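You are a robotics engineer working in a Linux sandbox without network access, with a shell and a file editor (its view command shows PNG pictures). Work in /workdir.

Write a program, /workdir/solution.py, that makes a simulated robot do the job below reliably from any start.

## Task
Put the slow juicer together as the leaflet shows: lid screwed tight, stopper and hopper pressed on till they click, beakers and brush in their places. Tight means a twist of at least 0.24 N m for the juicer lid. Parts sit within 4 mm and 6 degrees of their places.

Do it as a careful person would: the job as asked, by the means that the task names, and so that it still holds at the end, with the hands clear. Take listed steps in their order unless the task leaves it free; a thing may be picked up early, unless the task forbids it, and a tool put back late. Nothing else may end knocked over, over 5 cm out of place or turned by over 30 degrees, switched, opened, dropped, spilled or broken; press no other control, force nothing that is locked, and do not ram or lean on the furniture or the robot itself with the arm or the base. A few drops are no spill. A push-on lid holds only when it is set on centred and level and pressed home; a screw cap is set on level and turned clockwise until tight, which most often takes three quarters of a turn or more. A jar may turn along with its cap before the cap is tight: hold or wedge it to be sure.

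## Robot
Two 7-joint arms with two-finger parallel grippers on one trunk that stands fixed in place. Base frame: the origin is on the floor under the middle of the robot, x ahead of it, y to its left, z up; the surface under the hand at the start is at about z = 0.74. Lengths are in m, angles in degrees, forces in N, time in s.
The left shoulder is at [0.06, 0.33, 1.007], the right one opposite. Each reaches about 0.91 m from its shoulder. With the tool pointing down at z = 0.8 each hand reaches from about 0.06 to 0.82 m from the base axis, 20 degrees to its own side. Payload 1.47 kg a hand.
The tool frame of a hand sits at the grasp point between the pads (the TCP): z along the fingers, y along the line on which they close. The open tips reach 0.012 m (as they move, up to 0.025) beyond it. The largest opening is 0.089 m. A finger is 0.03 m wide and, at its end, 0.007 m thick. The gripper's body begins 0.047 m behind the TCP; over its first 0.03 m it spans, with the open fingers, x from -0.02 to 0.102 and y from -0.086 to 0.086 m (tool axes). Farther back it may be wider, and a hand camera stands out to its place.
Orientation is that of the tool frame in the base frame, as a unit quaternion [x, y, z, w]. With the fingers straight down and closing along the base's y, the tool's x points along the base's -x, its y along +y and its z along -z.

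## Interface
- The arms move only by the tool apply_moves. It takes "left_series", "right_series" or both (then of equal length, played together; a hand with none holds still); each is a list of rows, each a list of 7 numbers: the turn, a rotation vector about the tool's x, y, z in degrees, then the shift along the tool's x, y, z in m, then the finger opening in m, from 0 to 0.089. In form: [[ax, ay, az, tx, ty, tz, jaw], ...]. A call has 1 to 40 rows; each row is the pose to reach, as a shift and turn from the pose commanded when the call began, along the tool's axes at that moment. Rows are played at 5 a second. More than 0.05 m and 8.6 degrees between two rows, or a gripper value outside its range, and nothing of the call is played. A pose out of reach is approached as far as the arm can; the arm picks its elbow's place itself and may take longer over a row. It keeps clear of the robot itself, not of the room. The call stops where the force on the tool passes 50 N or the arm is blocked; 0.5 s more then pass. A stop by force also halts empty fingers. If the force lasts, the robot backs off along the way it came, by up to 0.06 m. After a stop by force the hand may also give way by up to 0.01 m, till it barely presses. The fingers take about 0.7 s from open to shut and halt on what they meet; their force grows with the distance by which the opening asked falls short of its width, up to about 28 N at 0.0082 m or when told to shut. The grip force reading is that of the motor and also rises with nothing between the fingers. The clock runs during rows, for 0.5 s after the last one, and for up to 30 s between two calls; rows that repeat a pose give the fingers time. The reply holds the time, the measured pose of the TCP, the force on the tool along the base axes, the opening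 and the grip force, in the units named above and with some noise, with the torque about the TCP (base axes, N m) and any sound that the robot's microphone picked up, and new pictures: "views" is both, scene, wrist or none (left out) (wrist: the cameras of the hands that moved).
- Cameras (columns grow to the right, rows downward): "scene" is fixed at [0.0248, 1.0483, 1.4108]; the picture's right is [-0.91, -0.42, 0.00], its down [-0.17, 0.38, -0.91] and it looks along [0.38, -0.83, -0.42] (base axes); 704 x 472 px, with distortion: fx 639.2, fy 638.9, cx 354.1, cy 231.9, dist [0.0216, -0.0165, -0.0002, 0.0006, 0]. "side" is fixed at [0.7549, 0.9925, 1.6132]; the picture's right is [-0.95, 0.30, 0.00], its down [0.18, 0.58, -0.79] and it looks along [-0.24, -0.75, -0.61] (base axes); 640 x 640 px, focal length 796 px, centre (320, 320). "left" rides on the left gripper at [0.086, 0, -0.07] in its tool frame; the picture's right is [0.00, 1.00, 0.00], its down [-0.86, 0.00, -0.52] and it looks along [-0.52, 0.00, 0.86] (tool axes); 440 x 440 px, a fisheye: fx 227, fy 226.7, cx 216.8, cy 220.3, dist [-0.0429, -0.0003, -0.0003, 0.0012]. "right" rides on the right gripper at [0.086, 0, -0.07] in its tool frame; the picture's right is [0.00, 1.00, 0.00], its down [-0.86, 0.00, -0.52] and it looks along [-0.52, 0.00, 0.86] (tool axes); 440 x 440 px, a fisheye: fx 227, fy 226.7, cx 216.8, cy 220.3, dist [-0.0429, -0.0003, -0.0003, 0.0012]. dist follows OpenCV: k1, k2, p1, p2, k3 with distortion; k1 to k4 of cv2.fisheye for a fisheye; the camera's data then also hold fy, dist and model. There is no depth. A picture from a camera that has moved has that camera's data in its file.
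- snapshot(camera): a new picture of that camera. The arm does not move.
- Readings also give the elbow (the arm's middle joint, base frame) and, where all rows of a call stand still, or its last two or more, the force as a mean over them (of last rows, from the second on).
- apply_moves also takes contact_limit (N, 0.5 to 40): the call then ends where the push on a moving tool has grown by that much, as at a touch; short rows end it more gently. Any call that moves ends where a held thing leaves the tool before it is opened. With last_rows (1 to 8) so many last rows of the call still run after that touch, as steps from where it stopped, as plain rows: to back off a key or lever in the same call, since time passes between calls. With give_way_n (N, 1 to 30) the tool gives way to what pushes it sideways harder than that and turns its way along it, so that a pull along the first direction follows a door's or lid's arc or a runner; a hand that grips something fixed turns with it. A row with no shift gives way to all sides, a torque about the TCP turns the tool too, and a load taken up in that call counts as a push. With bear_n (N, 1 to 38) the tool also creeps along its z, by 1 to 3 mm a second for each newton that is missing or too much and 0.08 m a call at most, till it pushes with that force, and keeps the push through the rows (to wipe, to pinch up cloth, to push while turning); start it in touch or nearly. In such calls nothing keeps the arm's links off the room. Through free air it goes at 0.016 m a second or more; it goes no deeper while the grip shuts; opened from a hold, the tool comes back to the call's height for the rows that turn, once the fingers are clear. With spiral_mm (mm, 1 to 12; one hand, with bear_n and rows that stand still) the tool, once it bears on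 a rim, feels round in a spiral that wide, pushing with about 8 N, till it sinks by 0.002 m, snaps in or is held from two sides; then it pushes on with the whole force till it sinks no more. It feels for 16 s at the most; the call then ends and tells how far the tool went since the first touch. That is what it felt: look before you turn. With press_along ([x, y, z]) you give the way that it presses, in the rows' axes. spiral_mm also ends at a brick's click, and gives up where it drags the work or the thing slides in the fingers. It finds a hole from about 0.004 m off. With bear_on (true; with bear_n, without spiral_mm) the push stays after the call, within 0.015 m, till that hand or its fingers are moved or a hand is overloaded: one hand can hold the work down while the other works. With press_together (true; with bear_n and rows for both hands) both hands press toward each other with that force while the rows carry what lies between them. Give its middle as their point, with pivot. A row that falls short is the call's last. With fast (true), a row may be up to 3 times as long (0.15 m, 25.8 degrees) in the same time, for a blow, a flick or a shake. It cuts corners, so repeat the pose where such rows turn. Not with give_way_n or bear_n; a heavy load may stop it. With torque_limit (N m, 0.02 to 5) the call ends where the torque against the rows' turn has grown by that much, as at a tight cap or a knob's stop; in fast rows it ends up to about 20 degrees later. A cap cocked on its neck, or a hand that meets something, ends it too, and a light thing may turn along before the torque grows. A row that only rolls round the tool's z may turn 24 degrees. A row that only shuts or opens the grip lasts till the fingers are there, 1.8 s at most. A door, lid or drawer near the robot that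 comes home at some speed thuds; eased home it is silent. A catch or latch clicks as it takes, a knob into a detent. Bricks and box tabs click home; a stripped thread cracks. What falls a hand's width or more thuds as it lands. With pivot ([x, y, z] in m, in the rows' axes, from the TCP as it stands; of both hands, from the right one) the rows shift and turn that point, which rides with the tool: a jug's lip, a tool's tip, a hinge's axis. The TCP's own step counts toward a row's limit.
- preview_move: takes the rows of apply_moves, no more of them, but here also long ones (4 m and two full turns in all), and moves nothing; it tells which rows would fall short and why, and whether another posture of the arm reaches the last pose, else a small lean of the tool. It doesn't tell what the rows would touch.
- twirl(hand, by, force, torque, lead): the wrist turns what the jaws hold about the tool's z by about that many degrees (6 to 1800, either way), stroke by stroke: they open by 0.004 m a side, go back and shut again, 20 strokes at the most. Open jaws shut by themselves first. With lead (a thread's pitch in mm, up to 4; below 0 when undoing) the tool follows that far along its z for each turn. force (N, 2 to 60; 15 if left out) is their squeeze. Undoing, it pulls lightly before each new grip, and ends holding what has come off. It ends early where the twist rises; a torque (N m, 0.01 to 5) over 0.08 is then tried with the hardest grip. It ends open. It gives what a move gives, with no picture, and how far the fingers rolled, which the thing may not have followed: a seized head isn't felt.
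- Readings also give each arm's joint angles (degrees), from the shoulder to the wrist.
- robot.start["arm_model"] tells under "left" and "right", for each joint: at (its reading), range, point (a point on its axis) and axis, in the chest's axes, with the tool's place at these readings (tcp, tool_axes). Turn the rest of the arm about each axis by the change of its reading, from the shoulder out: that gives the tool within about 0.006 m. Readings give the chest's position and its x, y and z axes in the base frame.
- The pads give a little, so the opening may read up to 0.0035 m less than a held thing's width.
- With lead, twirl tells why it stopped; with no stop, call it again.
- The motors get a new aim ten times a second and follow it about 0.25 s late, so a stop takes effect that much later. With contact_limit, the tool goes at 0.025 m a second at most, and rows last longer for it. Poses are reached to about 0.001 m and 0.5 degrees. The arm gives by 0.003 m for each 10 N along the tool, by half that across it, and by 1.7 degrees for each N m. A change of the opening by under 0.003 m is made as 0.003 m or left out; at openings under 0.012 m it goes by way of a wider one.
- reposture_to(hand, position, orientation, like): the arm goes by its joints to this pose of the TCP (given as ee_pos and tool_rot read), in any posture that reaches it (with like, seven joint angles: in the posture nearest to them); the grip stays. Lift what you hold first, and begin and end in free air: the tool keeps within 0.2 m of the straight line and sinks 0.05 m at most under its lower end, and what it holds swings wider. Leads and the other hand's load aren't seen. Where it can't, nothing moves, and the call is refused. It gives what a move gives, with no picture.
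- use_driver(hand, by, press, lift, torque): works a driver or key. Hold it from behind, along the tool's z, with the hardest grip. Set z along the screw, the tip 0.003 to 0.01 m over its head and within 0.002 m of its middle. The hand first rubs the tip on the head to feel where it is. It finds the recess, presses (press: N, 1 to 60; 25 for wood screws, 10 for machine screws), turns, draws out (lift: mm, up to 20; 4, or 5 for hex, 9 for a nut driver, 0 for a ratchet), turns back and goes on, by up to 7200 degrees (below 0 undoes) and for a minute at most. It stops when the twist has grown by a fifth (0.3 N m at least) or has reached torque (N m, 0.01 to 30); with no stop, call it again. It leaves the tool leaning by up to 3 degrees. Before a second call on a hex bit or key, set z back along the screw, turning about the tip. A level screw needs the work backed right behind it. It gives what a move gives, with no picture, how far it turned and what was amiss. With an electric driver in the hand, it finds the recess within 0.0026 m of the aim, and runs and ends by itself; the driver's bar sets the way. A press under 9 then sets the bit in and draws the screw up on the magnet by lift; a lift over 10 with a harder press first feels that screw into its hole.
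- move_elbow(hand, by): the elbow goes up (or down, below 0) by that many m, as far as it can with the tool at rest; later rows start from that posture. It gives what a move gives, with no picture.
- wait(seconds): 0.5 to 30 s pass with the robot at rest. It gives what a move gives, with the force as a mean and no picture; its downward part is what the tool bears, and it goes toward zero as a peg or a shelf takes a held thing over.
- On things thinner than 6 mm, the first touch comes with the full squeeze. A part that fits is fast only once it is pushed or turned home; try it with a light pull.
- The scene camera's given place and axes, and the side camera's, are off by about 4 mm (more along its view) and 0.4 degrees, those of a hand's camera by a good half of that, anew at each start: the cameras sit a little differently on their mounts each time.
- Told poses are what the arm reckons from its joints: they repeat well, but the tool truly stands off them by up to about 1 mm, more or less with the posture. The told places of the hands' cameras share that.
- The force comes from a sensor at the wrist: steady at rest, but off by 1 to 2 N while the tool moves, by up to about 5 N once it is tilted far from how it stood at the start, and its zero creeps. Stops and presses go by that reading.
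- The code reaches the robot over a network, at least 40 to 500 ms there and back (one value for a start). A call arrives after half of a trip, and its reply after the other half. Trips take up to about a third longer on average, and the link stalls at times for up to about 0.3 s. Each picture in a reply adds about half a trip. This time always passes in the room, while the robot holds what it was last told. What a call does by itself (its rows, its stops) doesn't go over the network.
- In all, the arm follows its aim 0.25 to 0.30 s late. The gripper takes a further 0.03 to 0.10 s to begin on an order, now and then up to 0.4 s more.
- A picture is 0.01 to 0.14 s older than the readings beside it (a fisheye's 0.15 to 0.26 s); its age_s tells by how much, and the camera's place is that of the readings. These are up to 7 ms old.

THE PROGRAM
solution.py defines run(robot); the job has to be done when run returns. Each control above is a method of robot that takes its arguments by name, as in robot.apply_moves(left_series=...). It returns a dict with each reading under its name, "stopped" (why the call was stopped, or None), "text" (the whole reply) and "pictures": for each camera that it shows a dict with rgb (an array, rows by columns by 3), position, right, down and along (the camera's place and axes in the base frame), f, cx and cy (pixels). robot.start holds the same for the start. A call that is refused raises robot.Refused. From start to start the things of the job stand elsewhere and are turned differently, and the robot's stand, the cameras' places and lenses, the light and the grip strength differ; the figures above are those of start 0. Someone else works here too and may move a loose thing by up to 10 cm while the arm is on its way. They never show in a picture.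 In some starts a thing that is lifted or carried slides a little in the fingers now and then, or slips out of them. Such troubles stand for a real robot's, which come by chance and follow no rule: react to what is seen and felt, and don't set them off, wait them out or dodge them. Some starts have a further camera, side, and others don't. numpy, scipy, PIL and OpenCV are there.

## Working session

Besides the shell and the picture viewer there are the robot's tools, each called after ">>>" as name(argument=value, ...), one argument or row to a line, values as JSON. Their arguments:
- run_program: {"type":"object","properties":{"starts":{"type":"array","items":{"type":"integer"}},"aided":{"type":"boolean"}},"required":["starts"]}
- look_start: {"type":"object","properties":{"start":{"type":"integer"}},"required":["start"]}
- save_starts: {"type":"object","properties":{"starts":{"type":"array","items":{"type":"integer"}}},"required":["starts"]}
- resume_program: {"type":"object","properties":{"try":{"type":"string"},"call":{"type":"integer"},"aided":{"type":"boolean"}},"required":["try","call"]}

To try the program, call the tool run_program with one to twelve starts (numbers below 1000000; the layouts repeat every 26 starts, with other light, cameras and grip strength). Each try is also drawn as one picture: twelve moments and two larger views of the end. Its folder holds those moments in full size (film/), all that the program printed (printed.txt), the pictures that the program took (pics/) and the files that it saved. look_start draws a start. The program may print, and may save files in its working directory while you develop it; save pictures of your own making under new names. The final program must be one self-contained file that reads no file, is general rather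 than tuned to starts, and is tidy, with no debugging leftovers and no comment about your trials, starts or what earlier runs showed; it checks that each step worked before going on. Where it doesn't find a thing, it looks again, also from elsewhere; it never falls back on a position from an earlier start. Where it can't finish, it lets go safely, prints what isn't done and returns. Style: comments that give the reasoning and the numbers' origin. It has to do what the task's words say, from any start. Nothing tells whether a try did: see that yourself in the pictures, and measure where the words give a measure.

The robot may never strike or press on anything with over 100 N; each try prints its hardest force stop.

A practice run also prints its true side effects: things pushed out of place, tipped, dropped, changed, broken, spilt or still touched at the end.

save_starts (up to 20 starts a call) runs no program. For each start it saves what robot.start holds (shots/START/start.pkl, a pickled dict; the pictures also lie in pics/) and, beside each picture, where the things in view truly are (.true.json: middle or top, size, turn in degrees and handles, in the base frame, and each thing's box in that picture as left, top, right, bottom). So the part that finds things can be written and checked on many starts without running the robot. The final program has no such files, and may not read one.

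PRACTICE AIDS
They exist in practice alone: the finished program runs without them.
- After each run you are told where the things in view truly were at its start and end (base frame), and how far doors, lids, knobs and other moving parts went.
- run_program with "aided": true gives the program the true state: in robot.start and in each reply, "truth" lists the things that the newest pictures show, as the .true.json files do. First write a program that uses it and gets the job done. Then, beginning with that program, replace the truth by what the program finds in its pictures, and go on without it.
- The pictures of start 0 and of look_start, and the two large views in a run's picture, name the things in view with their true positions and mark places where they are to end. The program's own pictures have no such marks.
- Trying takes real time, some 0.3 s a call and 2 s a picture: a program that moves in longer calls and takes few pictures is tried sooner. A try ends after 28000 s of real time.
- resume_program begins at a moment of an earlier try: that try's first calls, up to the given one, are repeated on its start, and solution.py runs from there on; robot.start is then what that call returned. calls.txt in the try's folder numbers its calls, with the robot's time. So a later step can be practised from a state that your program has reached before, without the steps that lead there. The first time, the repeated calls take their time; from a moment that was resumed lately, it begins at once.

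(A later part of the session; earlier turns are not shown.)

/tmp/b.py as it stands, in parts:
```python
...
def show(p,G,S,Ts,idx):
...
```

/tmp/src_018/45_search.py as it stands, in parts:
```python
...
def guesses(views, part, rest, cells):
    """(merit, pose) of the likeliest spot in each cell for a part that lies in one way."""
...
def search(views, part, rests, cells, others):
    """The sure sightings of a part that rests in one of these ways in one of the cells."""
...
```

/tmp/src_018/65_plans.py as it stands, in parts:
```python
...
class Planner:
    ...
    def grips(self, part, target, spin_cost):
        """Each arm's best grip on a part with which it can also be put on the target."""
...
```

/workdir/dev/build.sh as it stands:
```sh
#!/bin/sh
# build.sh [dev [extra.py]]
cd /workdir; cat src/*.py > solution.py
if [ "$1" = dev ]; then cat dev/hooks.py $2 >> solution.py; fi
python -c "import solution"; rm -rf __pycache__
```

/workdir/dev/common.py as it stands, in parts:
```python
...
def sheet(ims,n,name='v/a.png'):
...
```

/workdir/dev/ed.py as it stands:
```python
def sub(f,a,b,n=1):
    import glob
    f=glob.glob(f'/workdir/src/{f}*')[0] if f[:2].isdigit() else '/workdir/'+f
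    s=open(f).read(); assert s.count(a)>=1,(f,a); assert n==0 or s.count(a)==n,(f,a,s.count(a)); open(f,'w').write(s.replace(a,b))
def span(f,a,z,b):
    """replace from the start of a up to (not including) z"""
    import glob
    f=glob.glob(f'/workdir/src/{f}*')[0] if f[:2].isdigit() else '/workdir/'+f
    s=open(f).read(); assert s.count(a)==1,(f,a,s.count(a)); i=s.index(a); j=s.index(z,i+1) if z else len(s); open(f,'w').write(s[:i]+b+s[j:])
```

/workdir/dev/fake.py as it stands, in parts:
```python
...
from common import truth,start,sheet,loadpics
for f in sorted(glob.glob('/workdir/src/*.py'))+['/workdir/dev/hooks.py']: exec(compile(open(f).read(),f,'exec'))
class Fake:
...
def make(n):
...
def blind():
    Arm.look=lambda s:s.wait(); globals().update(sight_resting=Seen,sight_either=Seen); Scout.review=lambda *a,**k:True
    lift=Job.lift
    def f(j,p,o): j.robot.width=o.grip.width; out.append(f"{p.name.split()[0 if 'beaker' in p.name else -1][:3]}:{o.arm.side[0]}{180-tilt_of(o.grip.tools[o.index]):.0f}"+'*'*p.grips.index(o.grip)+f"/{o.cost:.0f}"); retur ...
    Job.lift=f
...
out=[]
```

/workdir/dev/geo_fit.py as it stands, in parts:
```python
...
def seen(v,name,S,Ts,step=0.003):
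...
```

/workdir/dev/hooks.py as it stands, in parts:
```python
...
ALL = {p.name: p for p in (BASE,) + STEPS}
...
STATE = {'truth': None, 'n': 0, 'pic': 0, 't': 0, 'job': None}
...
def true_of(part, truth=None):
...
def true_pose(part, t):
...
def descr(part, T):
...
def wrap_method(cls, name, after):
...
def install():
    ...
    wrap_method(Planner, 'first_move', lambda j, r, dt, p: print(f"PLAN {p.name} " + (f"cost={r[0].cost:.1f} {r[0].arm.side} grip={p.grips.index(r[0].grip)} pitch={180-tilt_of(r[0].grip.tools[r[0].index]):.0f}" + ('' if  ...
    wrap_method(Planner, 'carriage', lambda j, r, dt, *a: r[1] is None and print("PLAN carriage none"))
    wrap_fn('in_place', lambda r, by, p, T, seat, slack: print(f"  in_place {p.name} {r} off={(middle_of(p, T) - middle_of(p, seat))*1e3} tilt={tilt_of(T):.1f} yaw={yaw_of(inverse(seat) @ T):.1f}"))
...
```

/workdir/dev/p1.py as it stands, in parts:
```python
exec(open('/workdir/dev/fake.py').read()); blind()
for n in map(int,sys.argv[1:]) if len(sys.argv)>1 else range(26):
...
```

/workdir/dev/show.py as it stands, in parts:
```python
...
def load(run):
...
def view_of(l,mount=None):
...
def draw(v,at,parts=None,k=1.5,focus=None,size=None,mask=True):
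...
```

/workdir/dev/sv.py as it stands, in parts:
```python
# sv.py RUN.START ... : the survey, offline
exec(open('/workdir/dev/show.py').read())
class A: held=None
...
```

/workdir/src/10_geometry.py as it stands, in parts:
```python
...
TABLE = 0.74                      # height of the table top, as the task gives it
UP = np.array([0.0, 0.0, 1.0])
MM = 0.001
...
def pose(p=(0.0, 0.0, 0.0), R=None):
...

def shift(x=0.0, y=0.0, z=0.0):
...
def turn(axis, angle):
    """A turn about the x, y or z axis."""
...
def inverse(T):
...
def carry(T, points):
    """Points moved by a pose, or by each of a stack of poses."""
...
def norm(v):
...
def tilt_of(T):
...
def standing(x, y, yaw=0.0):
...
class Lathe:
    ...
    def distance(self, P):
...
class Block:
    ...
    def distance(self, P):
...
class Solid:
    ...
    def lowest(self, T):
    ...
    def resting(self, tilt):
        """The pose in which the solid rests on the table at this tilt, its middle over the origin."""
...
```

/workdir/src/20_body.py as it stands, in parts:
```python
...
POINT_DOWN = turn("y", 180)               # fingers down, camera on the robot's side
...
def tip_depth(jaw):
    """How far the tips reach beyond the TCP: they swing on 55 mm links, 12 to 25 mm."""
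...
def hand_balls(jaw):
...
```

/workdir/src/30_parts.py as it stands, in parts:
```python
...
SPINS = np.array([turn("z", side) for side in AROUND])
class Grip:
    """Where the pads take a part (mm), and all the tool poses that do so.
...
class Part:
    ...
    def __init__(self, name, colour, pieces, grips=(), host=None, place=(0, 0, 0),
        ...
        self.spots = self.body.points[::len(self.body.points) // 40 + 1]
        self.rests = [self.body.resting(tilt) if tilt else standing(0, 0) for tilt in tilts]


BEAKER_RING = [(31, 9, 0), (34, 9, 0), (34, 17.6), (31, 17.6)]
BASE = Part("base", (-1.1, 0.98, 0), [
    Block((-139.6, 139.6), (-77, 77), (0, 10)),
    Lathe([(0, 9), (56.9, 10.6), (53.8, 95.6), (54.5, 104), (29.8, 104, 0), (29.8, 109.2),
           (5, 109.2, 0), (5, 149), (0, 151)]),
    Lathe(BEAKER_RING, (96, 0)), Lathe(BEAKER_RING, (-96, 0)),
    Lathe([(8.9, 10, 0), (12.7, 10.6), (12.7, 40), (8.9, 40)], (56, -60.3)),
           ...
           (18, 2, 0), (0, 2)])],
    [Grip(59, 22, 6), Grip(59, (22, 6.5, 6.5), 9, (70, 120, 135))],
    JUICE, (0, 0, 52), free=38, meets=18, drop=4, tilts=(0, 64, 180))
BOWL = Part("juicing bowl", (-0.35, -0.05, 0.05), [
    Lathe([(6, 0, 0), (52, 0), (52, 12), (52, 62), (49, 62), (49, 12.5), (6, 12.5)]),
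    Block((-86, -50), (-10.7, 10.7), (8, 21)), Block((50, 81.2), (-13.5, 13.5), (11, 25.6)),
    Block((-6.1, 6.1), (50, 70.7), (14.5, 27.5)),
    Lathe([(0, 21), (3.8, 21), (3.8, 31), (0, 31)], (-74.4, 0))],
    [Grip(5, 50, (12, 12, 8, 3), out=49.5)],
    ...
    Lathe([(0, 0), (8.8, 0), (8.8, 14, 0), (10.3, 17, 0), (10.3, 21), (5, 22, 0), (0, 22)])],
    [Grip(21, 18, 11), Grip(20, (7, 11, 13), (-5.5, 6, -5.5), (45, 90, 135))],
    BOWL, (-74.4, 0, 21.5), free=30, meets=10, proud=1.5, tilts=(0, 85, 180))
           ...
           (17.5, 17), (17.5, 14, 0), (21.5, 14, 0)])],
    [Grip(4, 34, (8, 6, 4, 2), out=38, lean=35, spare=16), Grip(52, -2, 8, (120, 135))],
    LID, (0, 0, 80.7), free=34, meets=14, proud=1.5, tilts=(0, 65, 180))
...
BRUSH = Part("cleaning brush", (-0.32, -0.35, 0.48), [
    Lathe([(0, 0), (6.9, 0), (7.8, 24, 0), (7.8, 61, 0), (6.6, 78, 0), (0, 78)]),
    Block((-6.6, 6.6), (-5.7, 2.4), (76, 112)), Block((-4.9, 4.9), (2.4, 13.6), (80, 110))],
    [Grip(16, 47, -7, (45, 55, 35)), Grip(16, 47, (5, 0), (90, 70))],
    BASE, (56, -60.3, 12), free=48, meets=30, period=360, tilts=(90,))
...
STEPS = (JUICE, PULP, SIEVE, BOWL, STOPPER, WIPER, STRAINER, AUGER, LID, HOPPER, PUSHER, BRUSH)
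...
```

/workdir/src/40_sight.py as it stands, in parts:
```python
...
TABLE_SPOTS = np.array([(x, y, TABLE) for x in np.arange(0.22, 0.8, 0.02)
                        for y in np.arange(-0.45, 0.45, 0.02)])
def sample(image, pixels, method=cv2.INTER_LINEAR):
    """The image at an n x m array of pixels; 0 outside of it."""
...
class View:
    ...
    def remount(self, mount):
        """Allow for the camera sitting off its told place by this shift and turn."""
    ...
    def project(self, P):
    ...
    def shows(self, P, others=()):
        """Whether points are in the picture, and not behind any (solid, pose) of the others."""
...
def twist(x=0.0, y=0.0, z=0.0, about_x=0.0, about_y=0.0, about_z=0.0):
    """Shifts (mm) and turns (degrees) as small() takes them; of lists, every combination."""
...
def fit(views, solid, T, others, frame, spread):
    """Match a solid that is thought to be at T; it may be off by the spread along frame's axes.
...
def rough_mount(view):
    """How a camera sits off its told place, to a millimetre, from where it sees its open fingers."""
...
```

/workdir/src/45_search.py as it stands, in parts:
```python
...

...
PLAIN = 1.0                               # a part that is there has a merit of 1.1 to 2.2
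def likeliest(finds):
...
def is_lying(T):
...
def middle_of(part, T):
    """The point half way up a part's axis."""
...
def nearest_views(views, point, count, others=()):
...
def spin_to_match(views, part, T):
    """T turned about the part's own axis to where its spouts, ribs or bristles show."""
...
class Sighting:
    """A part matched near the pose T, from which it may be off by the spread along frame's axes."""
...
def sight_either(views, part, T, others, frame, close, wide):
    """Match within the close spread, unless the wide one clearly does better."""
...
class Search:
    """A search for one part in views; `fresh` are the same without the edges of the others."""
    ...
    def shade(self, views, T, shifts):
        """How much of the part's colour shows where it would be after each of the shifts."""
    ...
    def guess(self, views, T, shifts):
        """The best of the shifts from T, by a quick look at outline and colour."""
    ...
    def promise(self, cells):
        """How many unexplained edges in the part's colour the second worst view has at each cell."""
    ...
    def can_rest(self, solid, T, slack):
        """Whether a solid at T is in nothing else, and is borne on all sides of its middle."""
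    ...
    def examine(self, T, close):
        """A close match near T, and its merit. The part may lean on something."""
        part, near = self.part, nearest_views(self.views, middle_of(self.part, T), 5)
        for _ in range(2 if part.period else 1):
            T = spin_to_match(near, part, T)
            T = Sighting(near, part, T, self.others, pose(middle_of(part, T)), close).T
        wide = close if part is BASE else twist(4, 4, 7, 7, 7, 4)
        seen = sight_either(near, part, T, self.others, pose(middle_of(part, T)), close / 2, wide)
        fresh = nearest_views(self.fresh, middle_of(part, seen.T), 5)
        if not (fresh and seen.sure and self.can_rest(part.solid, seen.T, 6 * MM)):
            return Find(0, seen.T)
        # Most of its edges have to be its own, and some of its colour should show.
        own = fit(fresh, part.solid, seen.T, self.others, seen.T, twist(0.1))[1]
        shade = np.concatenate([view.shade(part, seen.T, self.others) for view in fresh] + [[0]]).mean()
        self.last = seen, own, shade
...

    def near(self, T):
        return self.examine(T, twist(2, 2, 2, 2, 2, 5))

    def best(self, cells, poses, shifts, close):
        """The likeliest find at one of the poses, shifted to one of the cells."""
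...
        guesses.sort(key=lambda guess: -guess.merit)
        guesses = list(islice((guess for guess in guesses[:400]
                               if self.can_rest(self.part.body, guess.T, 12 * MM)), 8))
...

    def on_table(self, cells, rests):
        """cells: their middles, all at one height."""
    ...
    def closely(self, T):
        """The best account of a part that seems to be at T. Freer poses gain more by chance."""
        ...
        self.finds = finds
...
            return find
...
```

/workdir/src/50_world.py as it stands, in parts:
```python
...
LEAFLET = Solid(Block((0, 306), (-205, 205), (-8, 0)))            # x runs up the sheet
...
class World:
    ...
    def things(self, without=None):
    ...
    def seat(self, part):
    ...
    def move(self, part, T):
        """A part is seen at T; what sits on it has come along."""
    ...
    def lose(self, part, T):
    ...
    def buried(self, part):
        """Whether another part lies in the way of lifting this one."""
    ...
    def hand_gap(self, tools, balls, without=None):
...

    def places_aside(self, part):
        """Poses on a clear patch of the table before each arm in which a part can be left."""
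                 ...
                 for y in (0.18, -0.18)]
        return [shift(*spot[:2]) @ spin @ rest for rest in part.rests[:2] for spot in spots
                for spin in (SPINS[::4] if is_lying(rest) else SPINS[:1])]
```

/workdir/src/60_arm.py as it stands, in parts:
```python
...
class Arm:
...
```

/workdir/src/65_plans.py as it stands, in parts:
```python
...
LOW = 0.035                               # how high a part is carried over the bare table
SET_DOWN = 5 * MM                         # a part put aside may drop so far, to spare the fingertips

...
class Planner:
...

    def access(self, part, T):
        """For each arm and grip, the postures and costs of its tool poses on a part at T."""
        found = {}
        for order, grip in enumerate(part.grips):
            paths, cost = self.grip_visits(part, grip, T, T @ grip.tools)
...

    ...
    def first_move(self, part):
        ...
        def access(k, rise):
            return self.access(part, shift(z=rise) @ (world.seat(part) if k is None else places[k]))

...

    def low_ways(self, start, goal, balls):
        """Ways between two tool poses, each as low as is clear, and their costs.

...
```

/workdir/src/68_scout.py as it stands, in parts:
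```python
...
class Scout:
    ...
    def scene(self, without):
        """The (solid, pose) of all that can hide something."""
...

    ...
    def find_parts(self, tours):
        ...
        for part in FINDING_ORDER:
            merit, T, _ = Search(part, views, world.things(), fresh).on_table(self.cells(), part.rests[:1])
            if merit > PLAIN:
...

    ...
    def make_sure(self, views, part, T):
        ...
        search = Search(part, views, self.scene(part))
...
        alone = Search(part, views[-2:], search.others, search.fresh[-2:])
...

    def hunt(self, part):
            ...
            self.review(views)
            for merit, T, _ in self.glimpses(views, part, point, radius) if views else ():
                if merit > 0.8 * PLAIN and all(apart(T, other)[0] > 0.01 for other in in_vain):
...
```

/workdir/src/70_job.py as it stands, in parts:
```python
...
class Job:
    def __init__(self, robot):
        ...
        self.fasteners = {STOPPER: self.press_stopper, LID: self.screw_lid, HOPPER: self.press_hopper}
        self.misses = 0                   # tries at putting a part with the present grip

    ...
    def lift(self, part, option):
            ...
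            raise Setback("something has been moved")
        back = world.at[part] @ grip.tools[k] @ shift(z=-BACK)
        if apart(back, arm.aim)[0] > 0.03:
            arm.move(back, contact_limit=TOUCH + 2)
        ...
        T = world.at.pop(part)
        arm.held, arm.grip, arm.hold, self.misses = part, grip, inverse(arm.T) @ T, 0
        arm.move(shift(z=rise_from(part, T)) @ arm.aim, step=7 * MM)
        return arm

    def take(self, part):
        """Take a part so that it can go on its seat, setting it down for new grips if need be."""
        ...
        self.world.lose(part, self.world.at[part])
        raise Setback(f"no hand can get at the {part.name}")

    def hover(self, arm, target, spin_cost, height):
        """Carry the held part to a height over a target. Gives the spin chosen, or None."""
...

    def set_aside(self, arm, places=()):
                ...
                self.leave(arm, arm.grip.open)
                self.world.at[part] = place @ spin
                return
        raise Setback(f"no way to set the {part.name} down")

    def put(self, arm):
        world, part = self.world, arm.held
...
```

View /workdir/v/a.png

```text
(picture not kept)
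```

```bash
cd /workdir && cat > /tmp/e3.py <<'EOF'
exec(open('/workdir/dev/ed.py').read())
sub('45','Find = namedtuple("Find", "merit T")','Find = namedtuple("Find", "merit T count", defaults=[0])')
sub('45','''        return Find((own > 0.3) * (seen.score + own + 0.5 * shade), seen.T)''','''        return Find((own > 0.3) * (seen.score + own + 0.5 * shade), seen.T, seen.count)''')
sub('45','''        return likeliest(self.examine(T, close) for merit, T in guesses if merit > 0.75 * guesses[0].merit)''',
'''        return likeliest(self.examine(guess.T, close) for guess in guesses
                         if guess.merit > 0.75 * guesses[0].merit)''')
sub('45','''        promise, guesses = self.promise(cells), []
        for k in np.argsort(-promise)[:40]:
            near = nearest_views(self.fresh, cells[k], 4, self.others)
            if near and promise[k] >= 0.3 * promise.max():
                guesses += [self.guess(near, pose(cells[k]) @ T, shifts) for T in poses]
''','''        guesses = []
        for cell in cells[np.argsort(-self.promise(cells))[:36]]:
            if near := nearest_views(self.fresh, cell, 4, self.others):
                guesses += [self.guess(near, pose(cell) @ T, shifts) for T in poses]
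''')
sub('45','''        return max(zip(finds, (0, 0.04, 0.08, 0.12)), key=lambda pair: pair[0].merit - pair[1])[0]
''','''        find = finds[np.argmax([find.merit - 0.04 * k for k, find in enumerate(finds)])]
        if not find.merit:
            return find
        # End for end a beaker shows the same edges less its inner rim, so their number counts too.
        over = find.T @ shift(z=self.part.solid.height) @ turn("x", 180)
        this, other = self.near(find.T), self.near(over)
        return other if other.merit * other.count ** 0.15 > this.merit * this.count ** 0.15 else find
''')
sub('68','''            merit, T = Search(part, views, world.things(), fresh).on_table''','''            merit, T, _ = Search(part, views, world.things(), fresh).on_table''')
sub('68','merit, T = search.closely(T)','merit, T, _ = search.closely(T)')
sub('68','for merit, T in self.glimpses','for merit, T, _ in self.glimpses')
sub('68','''        return self.world.things(without) + [(arm.held.solid, arm.T @ arm.hold)
                                             for arm in self.arms if arm.held not in (None, without)]''',
'''        held = [(arm.held.solid, arm.T @ arm.hold) for arm in self.arms if arm.held not in (None, without)]
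        return self.world.things(without) + held + [(LEAFLET, self.world.leaflet)]''')
EOF
python /tmp/e3.py && dev/build.sh dev && sed -i 's/EX.append((j.part,\*r))/EX.append((j.part,r.merit,r))/' dev/sv.py && export OMP_NUM_THREADS=1; (timeout 560 python dev/sv.py 22.13 22.15 22.16 22.17 21.7 21.8 > /tmp/a.txt 2>&1 & timeout 560 python dev/p2.py 12 stopper > /tmp/b.txt 2>&1; wait); cat /tmp/a.txt /tmp/b.txt
```

```text
22.13 base 1.54 e1.0 y-0; bowl 1.69 e1.0 y0; fram 1.63 e1.7 y0; pulp 1.96 e1.1; cone 1.65 e1.5; lid 1.59 e1.1; hopp 1.87 e0.7; auge 1.23 e2.0 y33; juic 1.83 e0.4; push 1.51 e4.9; siev 1.64 e1.0; brus 0.00(1.22) e624.6; stop 1.38 e0.7 [1.6 0.8 3.6] [-1.7  1.1  5.2] 36s
22.15 base 1.67 e1.4 y-0; bowl 1.67 e1.7 y0; fram 1.80 e1.3 y-0; pulp 1.89 e1.8; cone 1.68 e1.6; lid 1.52 e1.7; hopp 1.92 e1.1; auge 1.32 e1.6 y-13; juic 1.81(1.22) e0.8; push 1.55 e1.5; siev 1.99 e1.1; brus 1.87(1.50) e0.5; stop 1.71 e1.7 [2.3 1.7 4. ] [-0.6  2.5 -1. ] 40s
22.16 base 1.69 e1.1 y-0; bowl 1.64 e1.1 y-1; fram 1.70 e0.9 y-0; pulp 1.84 e0.5; cone 1.68 e1.1; lid 1.56 e0.9; hopp 1.72 e1.3; auge 1.36 e0.7 y-16; juic 1.69 e0.6; push 1.48 e0.8; siev 1.86 e1.3; brus 1.78(1.21) e0.4; stop 1.73 e1.3 [-0.7  0.9 -1. ] [ 0.9  1.3 -1.6] 36s
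22.17 base 1.66 e1.2 y-0; bowl 1.51 e1.5 y-1; fram 1.70 e0.7 y0; pulp 1.93 e0.6; cone 1.80 e0.7; lid 1.51 e0.7; hopp 1.65 e1.2; auge 1.30 e2.1 y7; juic 1.62 e1.1; push 1.52 e1.8; siev 1.79 e1.8; brus 1.76(1.45) e1.2; stop 1.66 e1.0 [ 1.3  1.4 -1.5] [ 3.3 -0.8  3.2] 35s
21.7 base 1.68 e1.3 y0; bowl 1.71 e2.6 y0; fram 1.79 e1.6 y-0; pulp 1.89 e0.6; cone 1.71 e1.0; lid 1.43 e0.9; hopp 1.81 e2.4; auge 1.44 e2.1 y-39; juic 1.66 e1.7; push 1.49 e0.3; siev 1.82 e1.5; brus 1.71(1.37) e0.5; stop 1.55 e1.4 [ 0.4 -1.2  1.7] [ 1.7  2.4 -2.2] 37s
21.8 base 1.69 e0.6 y0; bowl 1.56 e2.6 y-0; fram 1.70 e1.3 y0; pulp 1.80 e1.2; cone 1.76 e1.7; lid 1.49 e0.5; hopp 1.70 e1.9; auge 1.31 e1.7 y5; juic 1.86 e1.8; push 1.53 e0.5; siev 1.82 e1.5; brus 1.75(1.29) e0.6; stop 1.73 e2.0 [-0.2 -3.7  1.3] [ 0.8  1.5 -4.3] 43s
spout stopper tilt 0: 9/12 lifts 1.0 1s L12(0.71,0.19)h198 pper6; L11(0.67,0.11)h145 base6; L12(0.80,0.23)h22 pper15
spout stopper tilt 85: 9/12 lifts 1.4 2s L19(0.69,-0.11)h152 base10; L13(0.50,-0.25)h93 base3; L21(0.64,0.21)h103 pper30
spout stopper tilt 180: 0/12 lifts 0.0 2s L2(0.51,0.20)h27 base77; L15(0.73,-0.13)h218 base54; L11(0.68,0.14)h149 base17; L0(0.68,0.17)h8 pper32; L14(0.40,-0.09)h271 rush42; L21(0.70,0.12)h122 base21
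```

```bash
cd /workdir && grep -m5 "search clean" runs/022_start13/printed.txt | cut -c1-200; cat > /tmp/f3.py <<'EOF'
exec(open('/workdir/dev/show.py').read())
part=BRUSH
wrap_method(Search,'examine',lambda j,r,dt,T,*a:print(f"   {descr(j.part,r.T)} merit={r[0]:.2f}",r[0] and j.last[1:]))
L=load('22.13')[:8]; tr=STATE['truth']=[t for l in L for t in l['truth']]; w=World(); sc=Scout(w,[],None)
views=[]
for s in ('left','right'):
    vs=[view_of(l,np.zeros(6)) for l in L if l['side']==s]; m=np.median([rough_mount(v) for v in vs],0); [v.remount(m) for v in vs]; views+=vs
sc.find_room(views)
for p in FINDING_ORDER[:FINDING_ORDER.index(part)]: w.at[p]=true_pose(p,true_of(p,tr))
s=Search(part,views,w.things()); f=s.on_table(sc.cells(),part.rests[:1]); t=true_of(part,tr)
c=sc.cells(); pr=s.promise(c); k=np.argmin(norm(c-t['centre'])); print('promise',pr[k],pr.max(),np.sum(pr>pr[k]),(c[k]-t['centre'])*1e3)
g=s.on_table(c[k:k+1],part.rests[:1])
sheet([draw(v,{part:x.T},focus=part,size=220,mask=False) for x in (f,g) for v in nearest_views(views,x.T[:3,3],4)],4)
EOF
export OMP_NUM_THREADS=1; timeout 560 python /tmp/f3.py
```

```text
  search cleaning brush s=0.60 n=510 c=[ 435.8 -212.7  737.7] yaw=92.1 tilt=93.7 | err=[ -1.2  -1.7 -10.3] tyaw=1.0 ttilt=90 merit=0.00
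  search cleaning brush s=0.47 n=535 c=[ 443.4 -217.9  741.8] yaw=-94.2 tilt=106.6 | err=[ 6.4 -6.9 -6.2] tyaw=1.0 ttilt=90 merit=0.00
  search cleaning brush s=0.61 n=516 c=[ 435.9 -212.4  738.9] yaw=83.0 tilt=86.2 | err=[-1.1 -1.4 -9.1] tyaw=1.0 ttilt=90 merit=0.00
  search cleaning brush s=0.51 n=514 c=[ 440.2 -212.7  747.8] yaw=87.8 tilt=90.0 | err=[ 3.2 -1.7 -0.2] tyaw=1.0 ttilt=90 merit=1.29
   c=[ 435.8 -212.7  737.7] yaw=92.1 tilt=93.7 | err=[ -1.2  -1.7 -10.3] tyaw=1.0 ttilt=90 merit=0.00 0
   c=[176.9 322.4 747.8] yaw=91.3 tilt=90.0 | err=[-260.1  533.4   -0.2] tyaw=1.0 ttilt=90 merit=1.17 (np.float64(0.5810389911085373), np.float64(0.014158206150945693))
   c=[ 443.4 -217.9  741.8] yaw=-94.2 tilt=106.6 | err=[ 6.4 -6.9 -6.2] tyaw=1.0 ttilt=90 merit=0.00 0
   c=[177.4 375.5 747.8] yaw=86.8 tilt=90.0 | err=[-259.6  586.5   -0.2] tyaw=1.0 ttilt=90 merit=1.02 (np.float64(0.5048110749982431), np.float64(0.019627477784732558))
   c=[178.4 226.9 742.3] yaw=-68.5 tilt=88.0 | err=[-258.6  437.9   -5.7] tyaw=1.0 ttilt=90 merit=0.00 0
   c=[ 435.9 -212.4  738.9] yaw=83.0 tilt=86.2 | err=[-1.1 -1.4 -9.1] tyaw=1.0 ttilt=90 merit=0.00 0
   c=[177.  356.7 747.8] yaw=89.2 tilt=90.0 | err=[-260.   567.7   -0.2] tyaw=1.0 ttilt=90 merit=1.22 (np.float64(0.6057417067057018), np.float64(0.0114535717294426))
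   c=[171.7 218.7 738.7] yaw=125.2 tilt=88.8 | err=[-265.3  429.7   -9.3] tyaw=1.0 ttilt=90 merit=0.00 0
promise 0.71614194 0.71614194 0 [13.  1. 22.]
   c=[ 435.8 -212.7  737.7] yaw=92.1 tilt=93.7 | err=[ -1.2  -1.7 -10.3] tyaw=1.0 ttilt=90 merit=0.00 0
   c=[ 443.4 -217.9  741.8] yaw=-94.2 tilt=106.6 | err=[ 6.4 -6.9 -6.2] tyaw=1.0 ttilt=90 merit=0.00 0
   c=[ 435.9 -212.4  738.9] yaw=83.0 tilt=86.2 | err=[-1.1 -1.4 -9.1] tyaw=1.0 ttilt=90 merit=0.00 0
   c=[ 440.2 -212.7  747.8] yaw=87.8 tilt=90.0 | err=[ 3.2 -1.7 -0.2] tyaw=1.0 ttilt=90 merit=1.31 (np.float64(0.5124748297093455), np.float64(0.5587917758889918))
```

```bash
cd /workdir && cat > /tmp/f4.py <<'EOF'
exec(open('/workdir/dev/show.py').read())
from collections import defaultdict
R=defaultdict(list)
for run in ('22.16','22.19','21.9','21.10'):
    L=load(run)
    for i,l in enumerate(L):
        new=set(l['fitted'])-set(L[i-1]['fitted']) if i>8 else ()
        for n in new:
            m=L[i-1]
            if not m['file']: continue
            p=ALL[n]; v=view_of(m); T=l['at'][n]; others=[(ALL[k].solid,A) for k,A in l['at'].items() if k!=n]
            P=carry(T,p.spots); sh=v.shows(P,others); tint=sample(v.tint,v.project(P)[None])[0][sh]
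            R[n].append(f"{v.shade(p,T,others).mean():.2f}/{sh.mean():.1f}{np.round(np.median(tint,0)*100).astype(int)}".replace('  ',' '))
for n,r in R.items(): print(n,*r)
EOF
export OMP_NUM_THREADS=1; timeout 560 python /tmp/f4.py
```

```text
juice beaker 0.37/0.9[-71  6 -5] 0.45/1.0[40 0 1] 0.45/1.0[48 2 2] 0.39/1.0[41 1 3]
pulp beaker 0.56/1.0[-101 -52 -58] 0.54/0.9[-103 -57 -53] 0.58/0.8[-108 -55 -57] 0.53/0.9[-85 -65 -55]
foam sieve 0.46/1.0[-14  4  3] 0.19/0.9[-44 -2 -6] 0.49/1.0[-10  2  4] 0.46/1.0[-4 2 4]
juicing bowl 0.56/0.8[-25 -3  5] 0.68/0.8[-26 -3  4] 0.57/0.7[-38 -4  3] 0.60/0.8[-36 -3  5]
spout stopper 0.70/1.0[ 1 22 46] 0.76/1.0[-40 26 44] 0.77/1.0[-58 25 51] 0.78/1.0[-26 28 47]
wiper frame 0.45/0.7[-60 55 -39] 0.46/0.9[-34 56 -59] 0.25/0.7[-87 68 -70] 0.21/0.7[-45 61 -83]
strainer cone 0.34/0.9[-113  1  3] 0.38/0.8[-122  2  2] 0.35/1.0[-129  2  2] 0.35/0.9[-114  -2  0]
auger 0.55/1.0[-124  33 -30] 0.50/0.9[-105  27 -17] 0.47/1.0[-128  25 -20] 0.38/1.0[-150  31 -27]
juicer lid 0.56/1.0[-54  1  3] 0.69/0.9[-29 -1  4] 0.56/1.0[-63  0  3] 0.66/0.9[-17 -1  6]
juicer hopper 0.83/0.9[20 2 -1] 0.83/0.9[21 2 -1] 0.82/0.9[19 2 -1] 0.82/0.9[18 2 0]
food pusher nan/0.0[-9223372036854775808 -9223372036854775808 -9223372036854775808] 0.35/0.7[-125  3  0] 0.46/0.8[-142  2  1]
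cleaning brush 0.33/0.6[-73 -53 64] 0.30/0.6[-78 -51 64] 0.26/0.6[-86 -54 64] 0.38/0.6[-78 -49 62]/tmp/f4.py:13: RuntimeWarning: Mean of empty slice.
  R[n].append(f"{v.shade(p,T,others).mean():.2f}/{sh.mean():.1f}{np.round(np.median(tint,0)*100).astype(int)}".replace('  ',' '))
numpy/_core/_methods.py:144: RuntimeWarning: invalid value encountered in divide
  ret = ret.dtype.type(ret / rcount)
numpy/_core/fromnumeric.py:3860: RuntimeWarning: Mean of empty slice.
  return _methods._mean(a, axis=axis, dtype=dtype,
numpy/_core/_methods.py:136: RuntimeWarning: invalid value encountered in divide
  ret = um.true_divide(
/tmp/f4.py:13: RuntimeWarning: invalid value encountered in cast
  R[n].append(f"{v.shade(p,T,others).mean():.2f}/{sh.mean():.1f}{np.round(np.median(tint,0)*100).astype(int)}".replace('  ',' '))
```

```bash
cd /workdir && cat > /tmp/e4.py <<'EOF'
exec(open('/workdir/dev/ed.py').read())
span('45','        for _ in range(2 if part.period else 1):','    def near(self, T):','''        for _ in range(2 if part.period else 1):
            T = spin_to_match(near, part, T)
            seen = Sighting(near, part, T, self.others, pose(middle_of(part, T)), close)
            T = seen.T
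        wide = close if part is BASE else twist(4, 4, 7, 7, 7, 4)
        freed = sight_either(near, part, T, self.others, pose(middle_of(part, T)), close / 2, wide)
        seen = next((one for one in (freed, seen) if self.can_rest(part.solid, one.T, 6 * MM)), None)
        fresh = nearest_views(self.fresh, middle_of(part, T), 5)
        if not (fresh and seen and seen.sure):
            return Find(0, T)
        # Most of its edges have to be its own, and some of its colour has to show.
        own = fit(fresh, part.solid, seen.T, self.others, seen.T, twist(0.1))[1]
        shade = np.concatenate([view.shade(part, seen.T, self.others) for view in fresh] + [[0]]).mean()
        self.last = seen, own, shade
        merit = (own > 0.3) * min(1, shade / 0.15) * (seen.score + own + 0.5 * shade)
        return Find(merit, seen.T, seen.count)

''')
EOF
python /tmp/e4.py && dev/build.sh dev dev/drop.py && export OMP_NUM_THREADS=1; (timeout 560 python dev/sv.py 22.13 22.18 22.19 21.9 > /tmp/a.txt 2>&1 & timeout 560 python dev/sv.py 21.10 21.11 21.12 20.3 > /tmp/b.txt 2>&1; wait); cat /tmp/a.txt /tmp/b.txt | sed 's/ e[0-2]\.[0-9]//g; s/ y-\?[01];/;/g'
```

```text
22.13 base 1.54; bowl 1.69; fram 1.63; pulp 1.96; cone 1.65; lid 1.59; hopp 1.87; auge 1.23 y33; juic 1.83; push 1.51 e4.9; siev 1.64; brus 1.49(0.13); stop 1.38 [1.4 0.9 3.6] [-1.7  1.1  5.2] 36s
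22.18 base 1.74; bowl 1.64; fram 1.84; pulp 1.92; cone 1.77; lid 1.57; hopp 1.86; auge 1.40 y-15; juic 1.93; push 1.58; siev 2.02; brus 1.84(1.25); stop 1.60 [ 0.3 -0.4  2.7] [-0.2  2.3 -2.9] 45s
22.19 base 1.60; bowl 1.52; fram 1.57; pulp 1.81; cone 1.55; lid 1.24; hopp 1.78; auge 1.29 y63; juic 1.64; push 1.48; siev 1.75; brus 1.66(0.10); stop 1.69 [ 0.1  2.8 -3. ] [ 1.1  1.5 -1.4] 33s
21.9 base 1.68; bowl 1.43; fram 1.86; pulp 2.02; cone 1.74; lid 1.69; hopp 1.81; auge 1.27 y-25; juic 1.66; push 1.46; siev 1.91; brus 1.75(0.09); stop 1.39 [2.  1.2 1.7] [ 4. -2.  3.] 31s
21.10 base 1.72; bowl 1.58; fram 1.81; pulp 1.88; cone 1.76; lid 1.62; hopp 1.77 e3.4; auge 1.37 y-86; juic 1.73; push 1.60; siev 1.89; brus 1.80(0.10); stop 1.57 [-0.7 -2.5  4.1] [ 2.9 -0.8 -4.5] 36s
21.11 base 1.68; bowl 1.60; fram 1.73; pulp 2.08; cone 1.82; lid 1.62; hopp 1.89; auge 1.43 y-28; juic 1.82; push 1.58; siev 1.96; brus 1.71(1.31); stop 1.77 [-1.9 -1.9 -0.1] [-0.7 -1.4  5.2] 35s
21.12 base 1.71; bowl 1.60; fram 1.71; pulp 1.88; cone 1.80; lid 1.60; hopp 1.74; auge 1.48 y-15; juic 1.73; push 1.64; siev 1.86; brus 1.81(1.09); stop 1.43 [-1.   0.5 -1.2] [ 0.9  2.2 -0.1] 37s
20.3 base 1.69; bowl 1.63; fram 1.75; pulp 1.95; cone 1.72; lid 1.49; hopp 1.87; auge 1.34 y-33; juic 1.66; push 1.49; siev 1.90; brus 1.77(0.17); stop 1.72 [ 3.5 -1.2 -4.3] [ 0.9  0.7 -3. ] 31s
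```

```bash
cd /workdir && cat > dev/p3.py <<'EOF'
# p3.py part.. : which grip styles have room on a lone part at each rest (hand only) / are reachable by an arm
exec(open('/workdir/dev/fake.py').read()); blind()
r,j=make(0); w=j.world; w.at={}
for p in [q for q in STEPS if not sys.argv[1:] or any(a in q.name for a in sys.argv[1:])]:
  for rest in p.rests:
    o=[]
    for rise in (0,SET_DOWN):
        ok={}
        for spin in SPINS[::6] if is_lying(rest) else SPINS[:1]:
            acc=j.planner.access(p,shift(0.43,0.18,rise)@spin@rest,p.grips)
            for (arm,g),(q,c) in acc.items():
                for k in np.flatnonzero(np.isfinite(c)): ok.setdefault((p.grips.index(g),int(g.rank[k]),round(180-tilt_of(g.tools[k]))),set()).add(spin.tobytes())
        o.append(' '.join(f"g{a}p{c}"+(f"x{len(v)}" if is_lying(rest) else '') for (a,b,c),v in sorted(ok.items())))
    print(p.name,f"t{tilt_of(rest):.0f}:",o[0],'' if o[0]==o[1] else '|| +'+' '.join(x for x in o[1].split() if x not in o[0].split()),flush=True)
EOF
cat > /tmp/e5.py <<'EOF'
exec(open('/workdir/dev/ed.py').read())
sub('65','''    def access(self, part, T):''','''    def access(self, part, T, grips):''')
sub('65','''        for order, grip in enumerate(part.grips):''','''        for order, grip in enumerate(grips):''')
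sub('65','''(world.seat(part) if k is None else places[k]))''','''(world.seat(part) if k is None else places[k]), part.grips)''')
EOF
python /tmp/e5.py; export OMP_NUM_THREADS=1; timeout 500 python dev/p3.py
```

```text
juice beaker t0: g0p0 g0p15 g0p30 g0p45 g1p60 
juice beaker t90: g0p30x4 g0p45x4 g1p60x4 g1p90x4 g1p120x4 g1p135x4 
juice beaker t180: g1p120 g1p135 
pulp beaker t0: g0p0 g0p15 g0p30 g0p45 g1p60 
pulp beaker t90: g0p30x4 g0p45x4 g1p60x4 g1p90x4 g1p120x4 g1p135x4 
pulp beaker t180: g1p120 g1p135 
foam sieve t0: g0p0 g0p15 g0p30 g0p45 
foam sieve t64: g0p0x4 g0p15x4 g0p30x4 g0p45x4 g1p70x4 g1p120x4 
foam sieve t180: g1p120 g1p135 
juicing bowl t0: g0p0 g0p15 g0p30 g0p45 
juicing bowl t90: g0p0x3 g0p15x3 g0p30x4 g0p45x4 
spout stopper t0: g0p0 g0p15 g0p30 g1p45 || +g0p45
spout stopper t85: g1p45x4 g1p90x4 g1p135x4 
spout stopper t180: g1p135 
wiper frame t0: g0p0 g0p15 g0p30 g0p45 
wiper frame t88: g0p0x3 g0p15x3 g0p30x4 g0p45x4 g1p135x4 g1p150x4 
wiper frame t180: g1p135 g1p150 
strainer cone t0: g0p0 g0p6 g0p20 g0p35 g0p60 
strainer cone t76: g0p0x3 g0p6x3 g0p20x4 g0p35x4 g0p60x4 g1p90x4 g1p120x4 g1p135x4 
strainer cone t180: g1p120 g1p135 || +g1p90
auger t0: g0p0 g0p15 g0p30 g0p45 g1p60 g1p80 
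auger t78: g0p15x3 g0p30x4 g0p45x4 g1p60x4 g1p80x4 
juicer lid t0: g0p0 g0p15 g0p30 g0p45 g1p60 g1p75 g1p90 
juicer lid t119: g1p60x4 g1p75x4 g1p90x4 g1p115x4 
juicer hopper t0: g0p35 g0p38 g0p45 g0p55 
juicer hopper t65: g0p35x4 g0p38x4 g0p45x4 g0p55x4 g1p120x4 
juicer hopper t180: g1p120 g1p135 
food pusher t0: g0p0 g0p15 g0p30 g0p45 g1p45 g1p60 g1p90 
food pusher t83: g0p15x3 g0p30x4 g0p45x4 g1p45x4 g1p60x4 g1p90x4 
food pusher t100: g1p45x4 g1p60x4 g1p90x4 
cleaning brush t90: g0p45x4 g0p55x4 g1p90x4 g1p70x4 || +g0p35x4
```

```bash
cd /workdir && cat > /tmp/e6.py <<'EOF'
exec(open('/workdir/dev/ed.py').read())
sub('65','''    def access(self, part, T, grips):''','''    def access(self, part, T):''')
sub('65','''        for order, grip in enumerate(grips):''','''        for order, grip in enumerate(part.grips):''')
sub('65','''(world.seat(part) if k is None else places[k]), part.grips)''','''(world.seat(part) if k is None else places[k]))''')
sub('dev/p3.py',',p.grips)\n            for',')\n            for')
sub('30','Grip(59, (22, 6.5, 6.5), 9, (70, 120, 135))','Grip(59, (22, 6.5, 2.5), (9, 9, 16), (70, 120, 142))')
sub('30','Grip(20, (7, 11, 13), (-5.5, 6, -5.5), (45, 90, 135))','Grip(20, (7, 11, 11, 11, 12), (-5.5, 1, 6, 1, -4), (45, 65, 85, 105, 141))')
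sub('30','Grip(52, -2, 8, (120, 135))','Grip(52, -2, 8, (120, 135, 142))')
sub('30','''        self.rests = [self.body.resting(tilt) if tilt else standing(0, 0) for tilt in tilts]
''','''        self.rests = [self.body.resting(tilt) if tilt else standing(0, 0) for tilt in tilts]
        # At the table a hand can turn a part over by 100 degrees; from there it topples by itself.
        self.lays = self.rests[:2] + [self.body.resting(80)] * (180 in tilts and tilts[1] < 70)
''')
sub('50','for rest in part.rests[:2] for spot in spots','for rest in part.lays for spot in spots')
sub('65','''    def low_ways(self, start, goal, balls):''','''    def pulls(self, part):
        """Level shifts of a part in every direction, and what it costs to end there."""
        world, pulls = self.world, PULL * SPINS[:, :3, 0]
        P, ends = carry(world.at[part], part.solid.points), middle_of(part, world.at[part]) + pulls
        swept = P + 5 * MM * UP + np.linspace(0, pulls, 7, axis=1)[:, :, None]
        gaps = world.gaps(swept, 0, part).min(2)
        cost = 60 * (world.room(part, ends).max() - world.room(part, ends)) + 30 * norm(ends[:, :2] - (0.45, 0))
        return pulls, np.where(gaps.min(1) > gaps[:, 0].clip(None, 3 * MM) - 2 * MM, cost, np.inf)

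    def rakes(self, part, count=6000):
        """Ways, drawn by lot, for shut fingertips to come down behind a part and draw it clear."""
        world, lot, balls = self.world, self.random, hand_balls(0)
        pulls, cost = self.pulls(part)
        k = lot.choice(np.argsort(cost)[:8], count)
        low, middle = part.solid.lowest(world.at[part]), middle_of(part, world.at[part])
        behind, beside, up = lot.uniform((0, -5 * MM, 2 * MM),
                                         (part.solid.size + 0.03, 5 * MM, middle[2] - low + 5 * MM), (count, 3)).T
        side, lean, spin = lot.uniform(0, (360, 60, 360), (count, 3)).T
        tools = np.array([turn("z", a) @ turn("y", b) @ turn("z", c) @ POINT_DOWN for a, b, c in zip(side, lean, spin)])
        tools[:, :3, 3] = middle - behind[:, None] * SPINS[k, :3, 0] + beside[:, None] * SPINS[k, :3, 1]
        tools = tools @ shift(z=-tip_depth(0))
        tools[:, 2, 3] += low + up - underside(tools, balls)
        live = np.flatnonzero(world.hand_gap(tools, balls) > 1 * MM)[:400]
        paths = visits(tools[live], 0)
        paths[:, -1, :3, 3] += pulls[k[live]]
        return paths, self.hand_cost(part, paths, 0, 0) + (cost[k] + lean / 30 + 100 * (up + abs(beside)))[live]

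    def low_ways(self, start, goal, balls):''')
sub('65','''SET_DOWN = 5 * MM ''','''PULL = 0.08                               # how far fingertips draw a part out of a tight spot
SET_DOWN = 5 * MM ''')
span('50','    def places_aside(self, part):','        return [shift(*spot[:2])','''    def room(self, part, spots):
        """How far each spot is from the other parts, up to what a hand needs round this one."""
        taken = np.vstack([carry(T, solid.points) for solid, T in self.things(part)])[:, :2]
        return KDTree(taken).query(spots[:, :2])[0].clip(None, part.solid.size + 0.07)

    def places_aside(self, part):
        """Poses on a clear patch of the table before each arm in which a part can be left."""
        room = self.room(part, TABLE_SPOTS)
        spots = [TABLE_SPOTS[np.argmax(room - 2 * norm(TABLE_SPOTS[:, :2] - (0.43, y)) ** 2)]
                 for y in (0.18, -0.18)]
''')
span('70','    def take(self, part):','    def hover(self','''    def rake(self, part):
        """Draw a part that no grip can get at out into the open."""
        paths, cost = self.planner.rakes(part)
        arm, k = self.planner.begin(self.planner.options(paths, cost, self.arms), 0)
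        first, last = paths[k, 2:]
        self.enter(arm, first)
        arm.move(last, step=4 * MM, contact_limit=TOUCH + 2)
        self.world.lose(part, pose((arm.T - first)[:3, 3]) @ self.world.at[part])
        self.fumbles = 0
        self.leave(arm, 0)

    def take(self, part):
        """Take a part so that it can go on its seat, setting it down for new grips if need be."""
        world = self.world
        for _ in range(5):
            if part in world.lost:
                self.scout.hunt(part)
            option, place = (None, None) if world.buried(part) else self.planner.first_move(part)
            if (option is None or self.fumbles > 1) and part.solid.lowest(world.at[part]) < TABLE + 0.015:
                self.rake(part)
            elif option is None:
                world.lose(part, world.at[part])
                break
            elif place is None:
                return self.lift(part, option)
            else:
                self.set_aside(self.lift(part, option), [place])
        raise Setback(f"no hand can get at the {part.name}")

''')
sub('70','''        back = world.at[part] @ grip.tools[k] @ shift(z=-BACK)
''','''        self.fumbles += 1
        back = world.at[part] @ grip.tools[k] @ shift(z=-BACK)
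''')
sub('70','''        arm.held, arm.grip, arm.hold, self.misses = part, grip, inverse(arm.T) @ T, 0
''','''        arm.held, arm.grip, arm.hold = part, grip, inverse(arm.T) @ T
        self.fumbles = self.misses = 0
''')
sub('70','''        self.misses = 0                   # tries''','''        self.fumbles = 0                  # tries at taking a part where it lies
        self.misses = 0                   # tries''')
sub('70','''                self.world.at[part] = place @ spin
                return
''','''                self.world.at[part] = place @ spin
                if is_lying(place):                   # it may roll or topple
                    self.world.lose(part, place @ spin)
                return
''')
sub('dev/hooks.py','''    wrap_method(Planner, 'carriage',''','''    wrap_method(Planner, 'rakes', lambda j, r, dt, p: print(f"RAKE {p.name} {np.isfinite(r[1]).sum()}/{len(r[1])} {dt:.0f}s"))
    wrap_method(Planner, 'carriage',''')
sub('dev/fake.py','''    lift=Job.lift
''','''    def hunt(s,p):
        T=s.world.lost[p]; rest=min(p.rests,key=lambda r:abs(tilt_of(r)-tilt_of(T))); a=T[:3,2]
        if abs(tilt_of(rest)-tilt_of(T))>1: T=shift(*middle_of(p,T)[:2])@turn('z',np.degrees(np.arctan2(a[1],a[0])))@rest
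        T=shift(z=TABLE-p.solid.lowest(T))@T
        if BASE.solid.distance(carry(inverse(s.world.at[BASE])@T,p.solid.points)).min()<-0.002: T=shift(z=0.01)@T
        s.world.move(p,T)
    Scout.hunt=hunt
    wrap_method(Planner,'rakes',lambda j,r,dt,*a: out.append(f'rake{np.isfinite(r[1]).sum()}'))
    lift=Job.lift
''')
EOF
python /tmp/e6.py && cat > dev/p2.py <<'EOF'
# p2.py N part... : can a dropped part be got from resting poses that touch the base, lie on its plate, or are far off?
exec(open('/workdir/dev/fake.py').read()); blind()
N=int(sys.argv[1])
for p in [q for q in STEPS if not sys.argv[2:] or any(a in q.name for a in sys.argv[2:])]:
  for rest in p.rests:
    rng=np.random.default_rng(1); res=Counter(); bad=[]; t0=time.time()
    for i in range(N):
        n=rng.integers(26); r,j=make(n); w=j.world; kind=['touch','plate','touch','free'][i%4]
        for q in STEPS[:STEPS.index(p)]: w.at[q]=w.seat(q); w.fitted.add(q)
        for tries in range(9999):
            if tries==300: kind='touch'
            xy=w.at[BASE][:2,3]+rng.uniform(-1,1,2)*(0.35 if kind=='free' else 0.2); h=rng.random()*360
            x,y,_=carry(inverse(w.at[BASE]),np.r_[xy,0])[0]
            if (kind=='plate')!=(abs(x)<135 and abs(y)<72): continue
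            T=shift(*xy,0.0105*(kind=='plate'))@turn('z',h)@rest
            if p is BOWL and is_lying(rest): T=T@turn('z',90)
            P=carry(T,p.solid.points); gaps=[s.distance(carry(inverse(A),P)).min() for s,A in w.things(p)+[(LEAFLET,w.leaflet)]]
            if min(gaps)>0 and P[:,1].min()>w.wall and .22<xy[0]<.81 and (kind!='touch' or gaps[0]<0.004): break
        w.at[p]=T; out.clear()
        try: j.put(j.take(p)); res['raked' if any('rake' in o for o in out) else 'ok']+=1
        except Setback as e: bad.append(f"L{n}{kind}({xy[0]:.2f},{xy[1]:.2f})[{x*1e3:.0f},{y*1e3:.0f}]h{h:.0f} {' '.join(out)} "+str(e).replace('no hand can get at',''))
    print(f"{p.name} t{tilt_of(rest):.0f}: {res['ok']}+{res['raked']}/{N} {(time.time()-t0)/N:.0f}s",'; '.join(bad[:5]),flush=True)
EOF
export OMP_NUM_THREADS=1; (timeout 560 python dev/p2.py 12 stopper brush > /tmp/a.txt 2>&1 & timeout 560 python dev/p2.py 12 lid pusher > /tmp/b.txt 2>&1; wait); cat /tmp/a.txt /tmp/b.txt
```

```text
Traceback (most recent call last):
  File "/workdir/dev/p2.py", line 19, in <module>
    w.at[p]=T; out.clear()
            ^
NameError: name 'T' is not defined
Traceback (most recent call last):
  File "/workdir/dev/p2.py", line 19, in <module>
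    w.at[p]=T; out.clear()
            ^
NameError: name 'T' is not defined
```

```bash
cd /workdir && sed -i 's/abs(x)<135 and abs(y)<72/abs(x)<.135 and abs(y)<.072/' dev/p2.py; export OMP_NUM_THREADS=1; (timeout 560 python dev/p2.py 12 stopper brush > /tmp/a.txt 2>&1 & timeout 560 python dev/p2.py 12 lid pusher > /tmp/b.txt 2>&1; wait); cat /tmp/a.txt /tmp/b.txt
```

```text
spout stopper t0: 8+2/12 2s L13plate(0.59,-0.03)[-101,4]h53 rake0  it; L12plate(0.65,-0.08)[51,49]h243 rake0  it
spout stopper t85: 2+7/12 6s L10touch(0.50,0.00)[-31,-91]h290 rake139 rake280 rake205 rake284 rake213  the spout stopper; L7plate(0.64,-0.08)[48,52]h243 rake0  it; L1touch(0.67,-0.03)[13,90]h283 rake5  it
spout stopper t180: 8+2/12 5s L13plate(0.59,-0.03)[-101,4]h53 rake0  it; L9free(0.55,-0.26)[243,-105]h200 rake0  it
cleaning brush t90: 9+2/12 4s L14touch(0.68,-0.12)[-8,108]h54 rake179 rake311 rake302 rake333 rake317  the cleaning brush
juicer lid t0: 12+0/12 2s 
juicer lid t119: 7+4/12 3s L19touch(0.71,0.06)[-144,98]h104 rake0  it
food pusher t0: 12+0/12 1s 
food pusher t83: 8+4/12 5s 
food pusher t100: 7+2/12 9s L25touch(0.68,0.03)[-79,105]h46 rake297 rake264 rake317 rake331 rake316  the food pusher; L14touch(0.68,-0.09)[-37,104]h330 rake59 rake333 rake364 rake374 pus:l90*/7  the food pusher; L2plate(0.64,-0.15)[121,51]h88 rake206 rake158 rake275 rake120 rake117  the food pusher
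```

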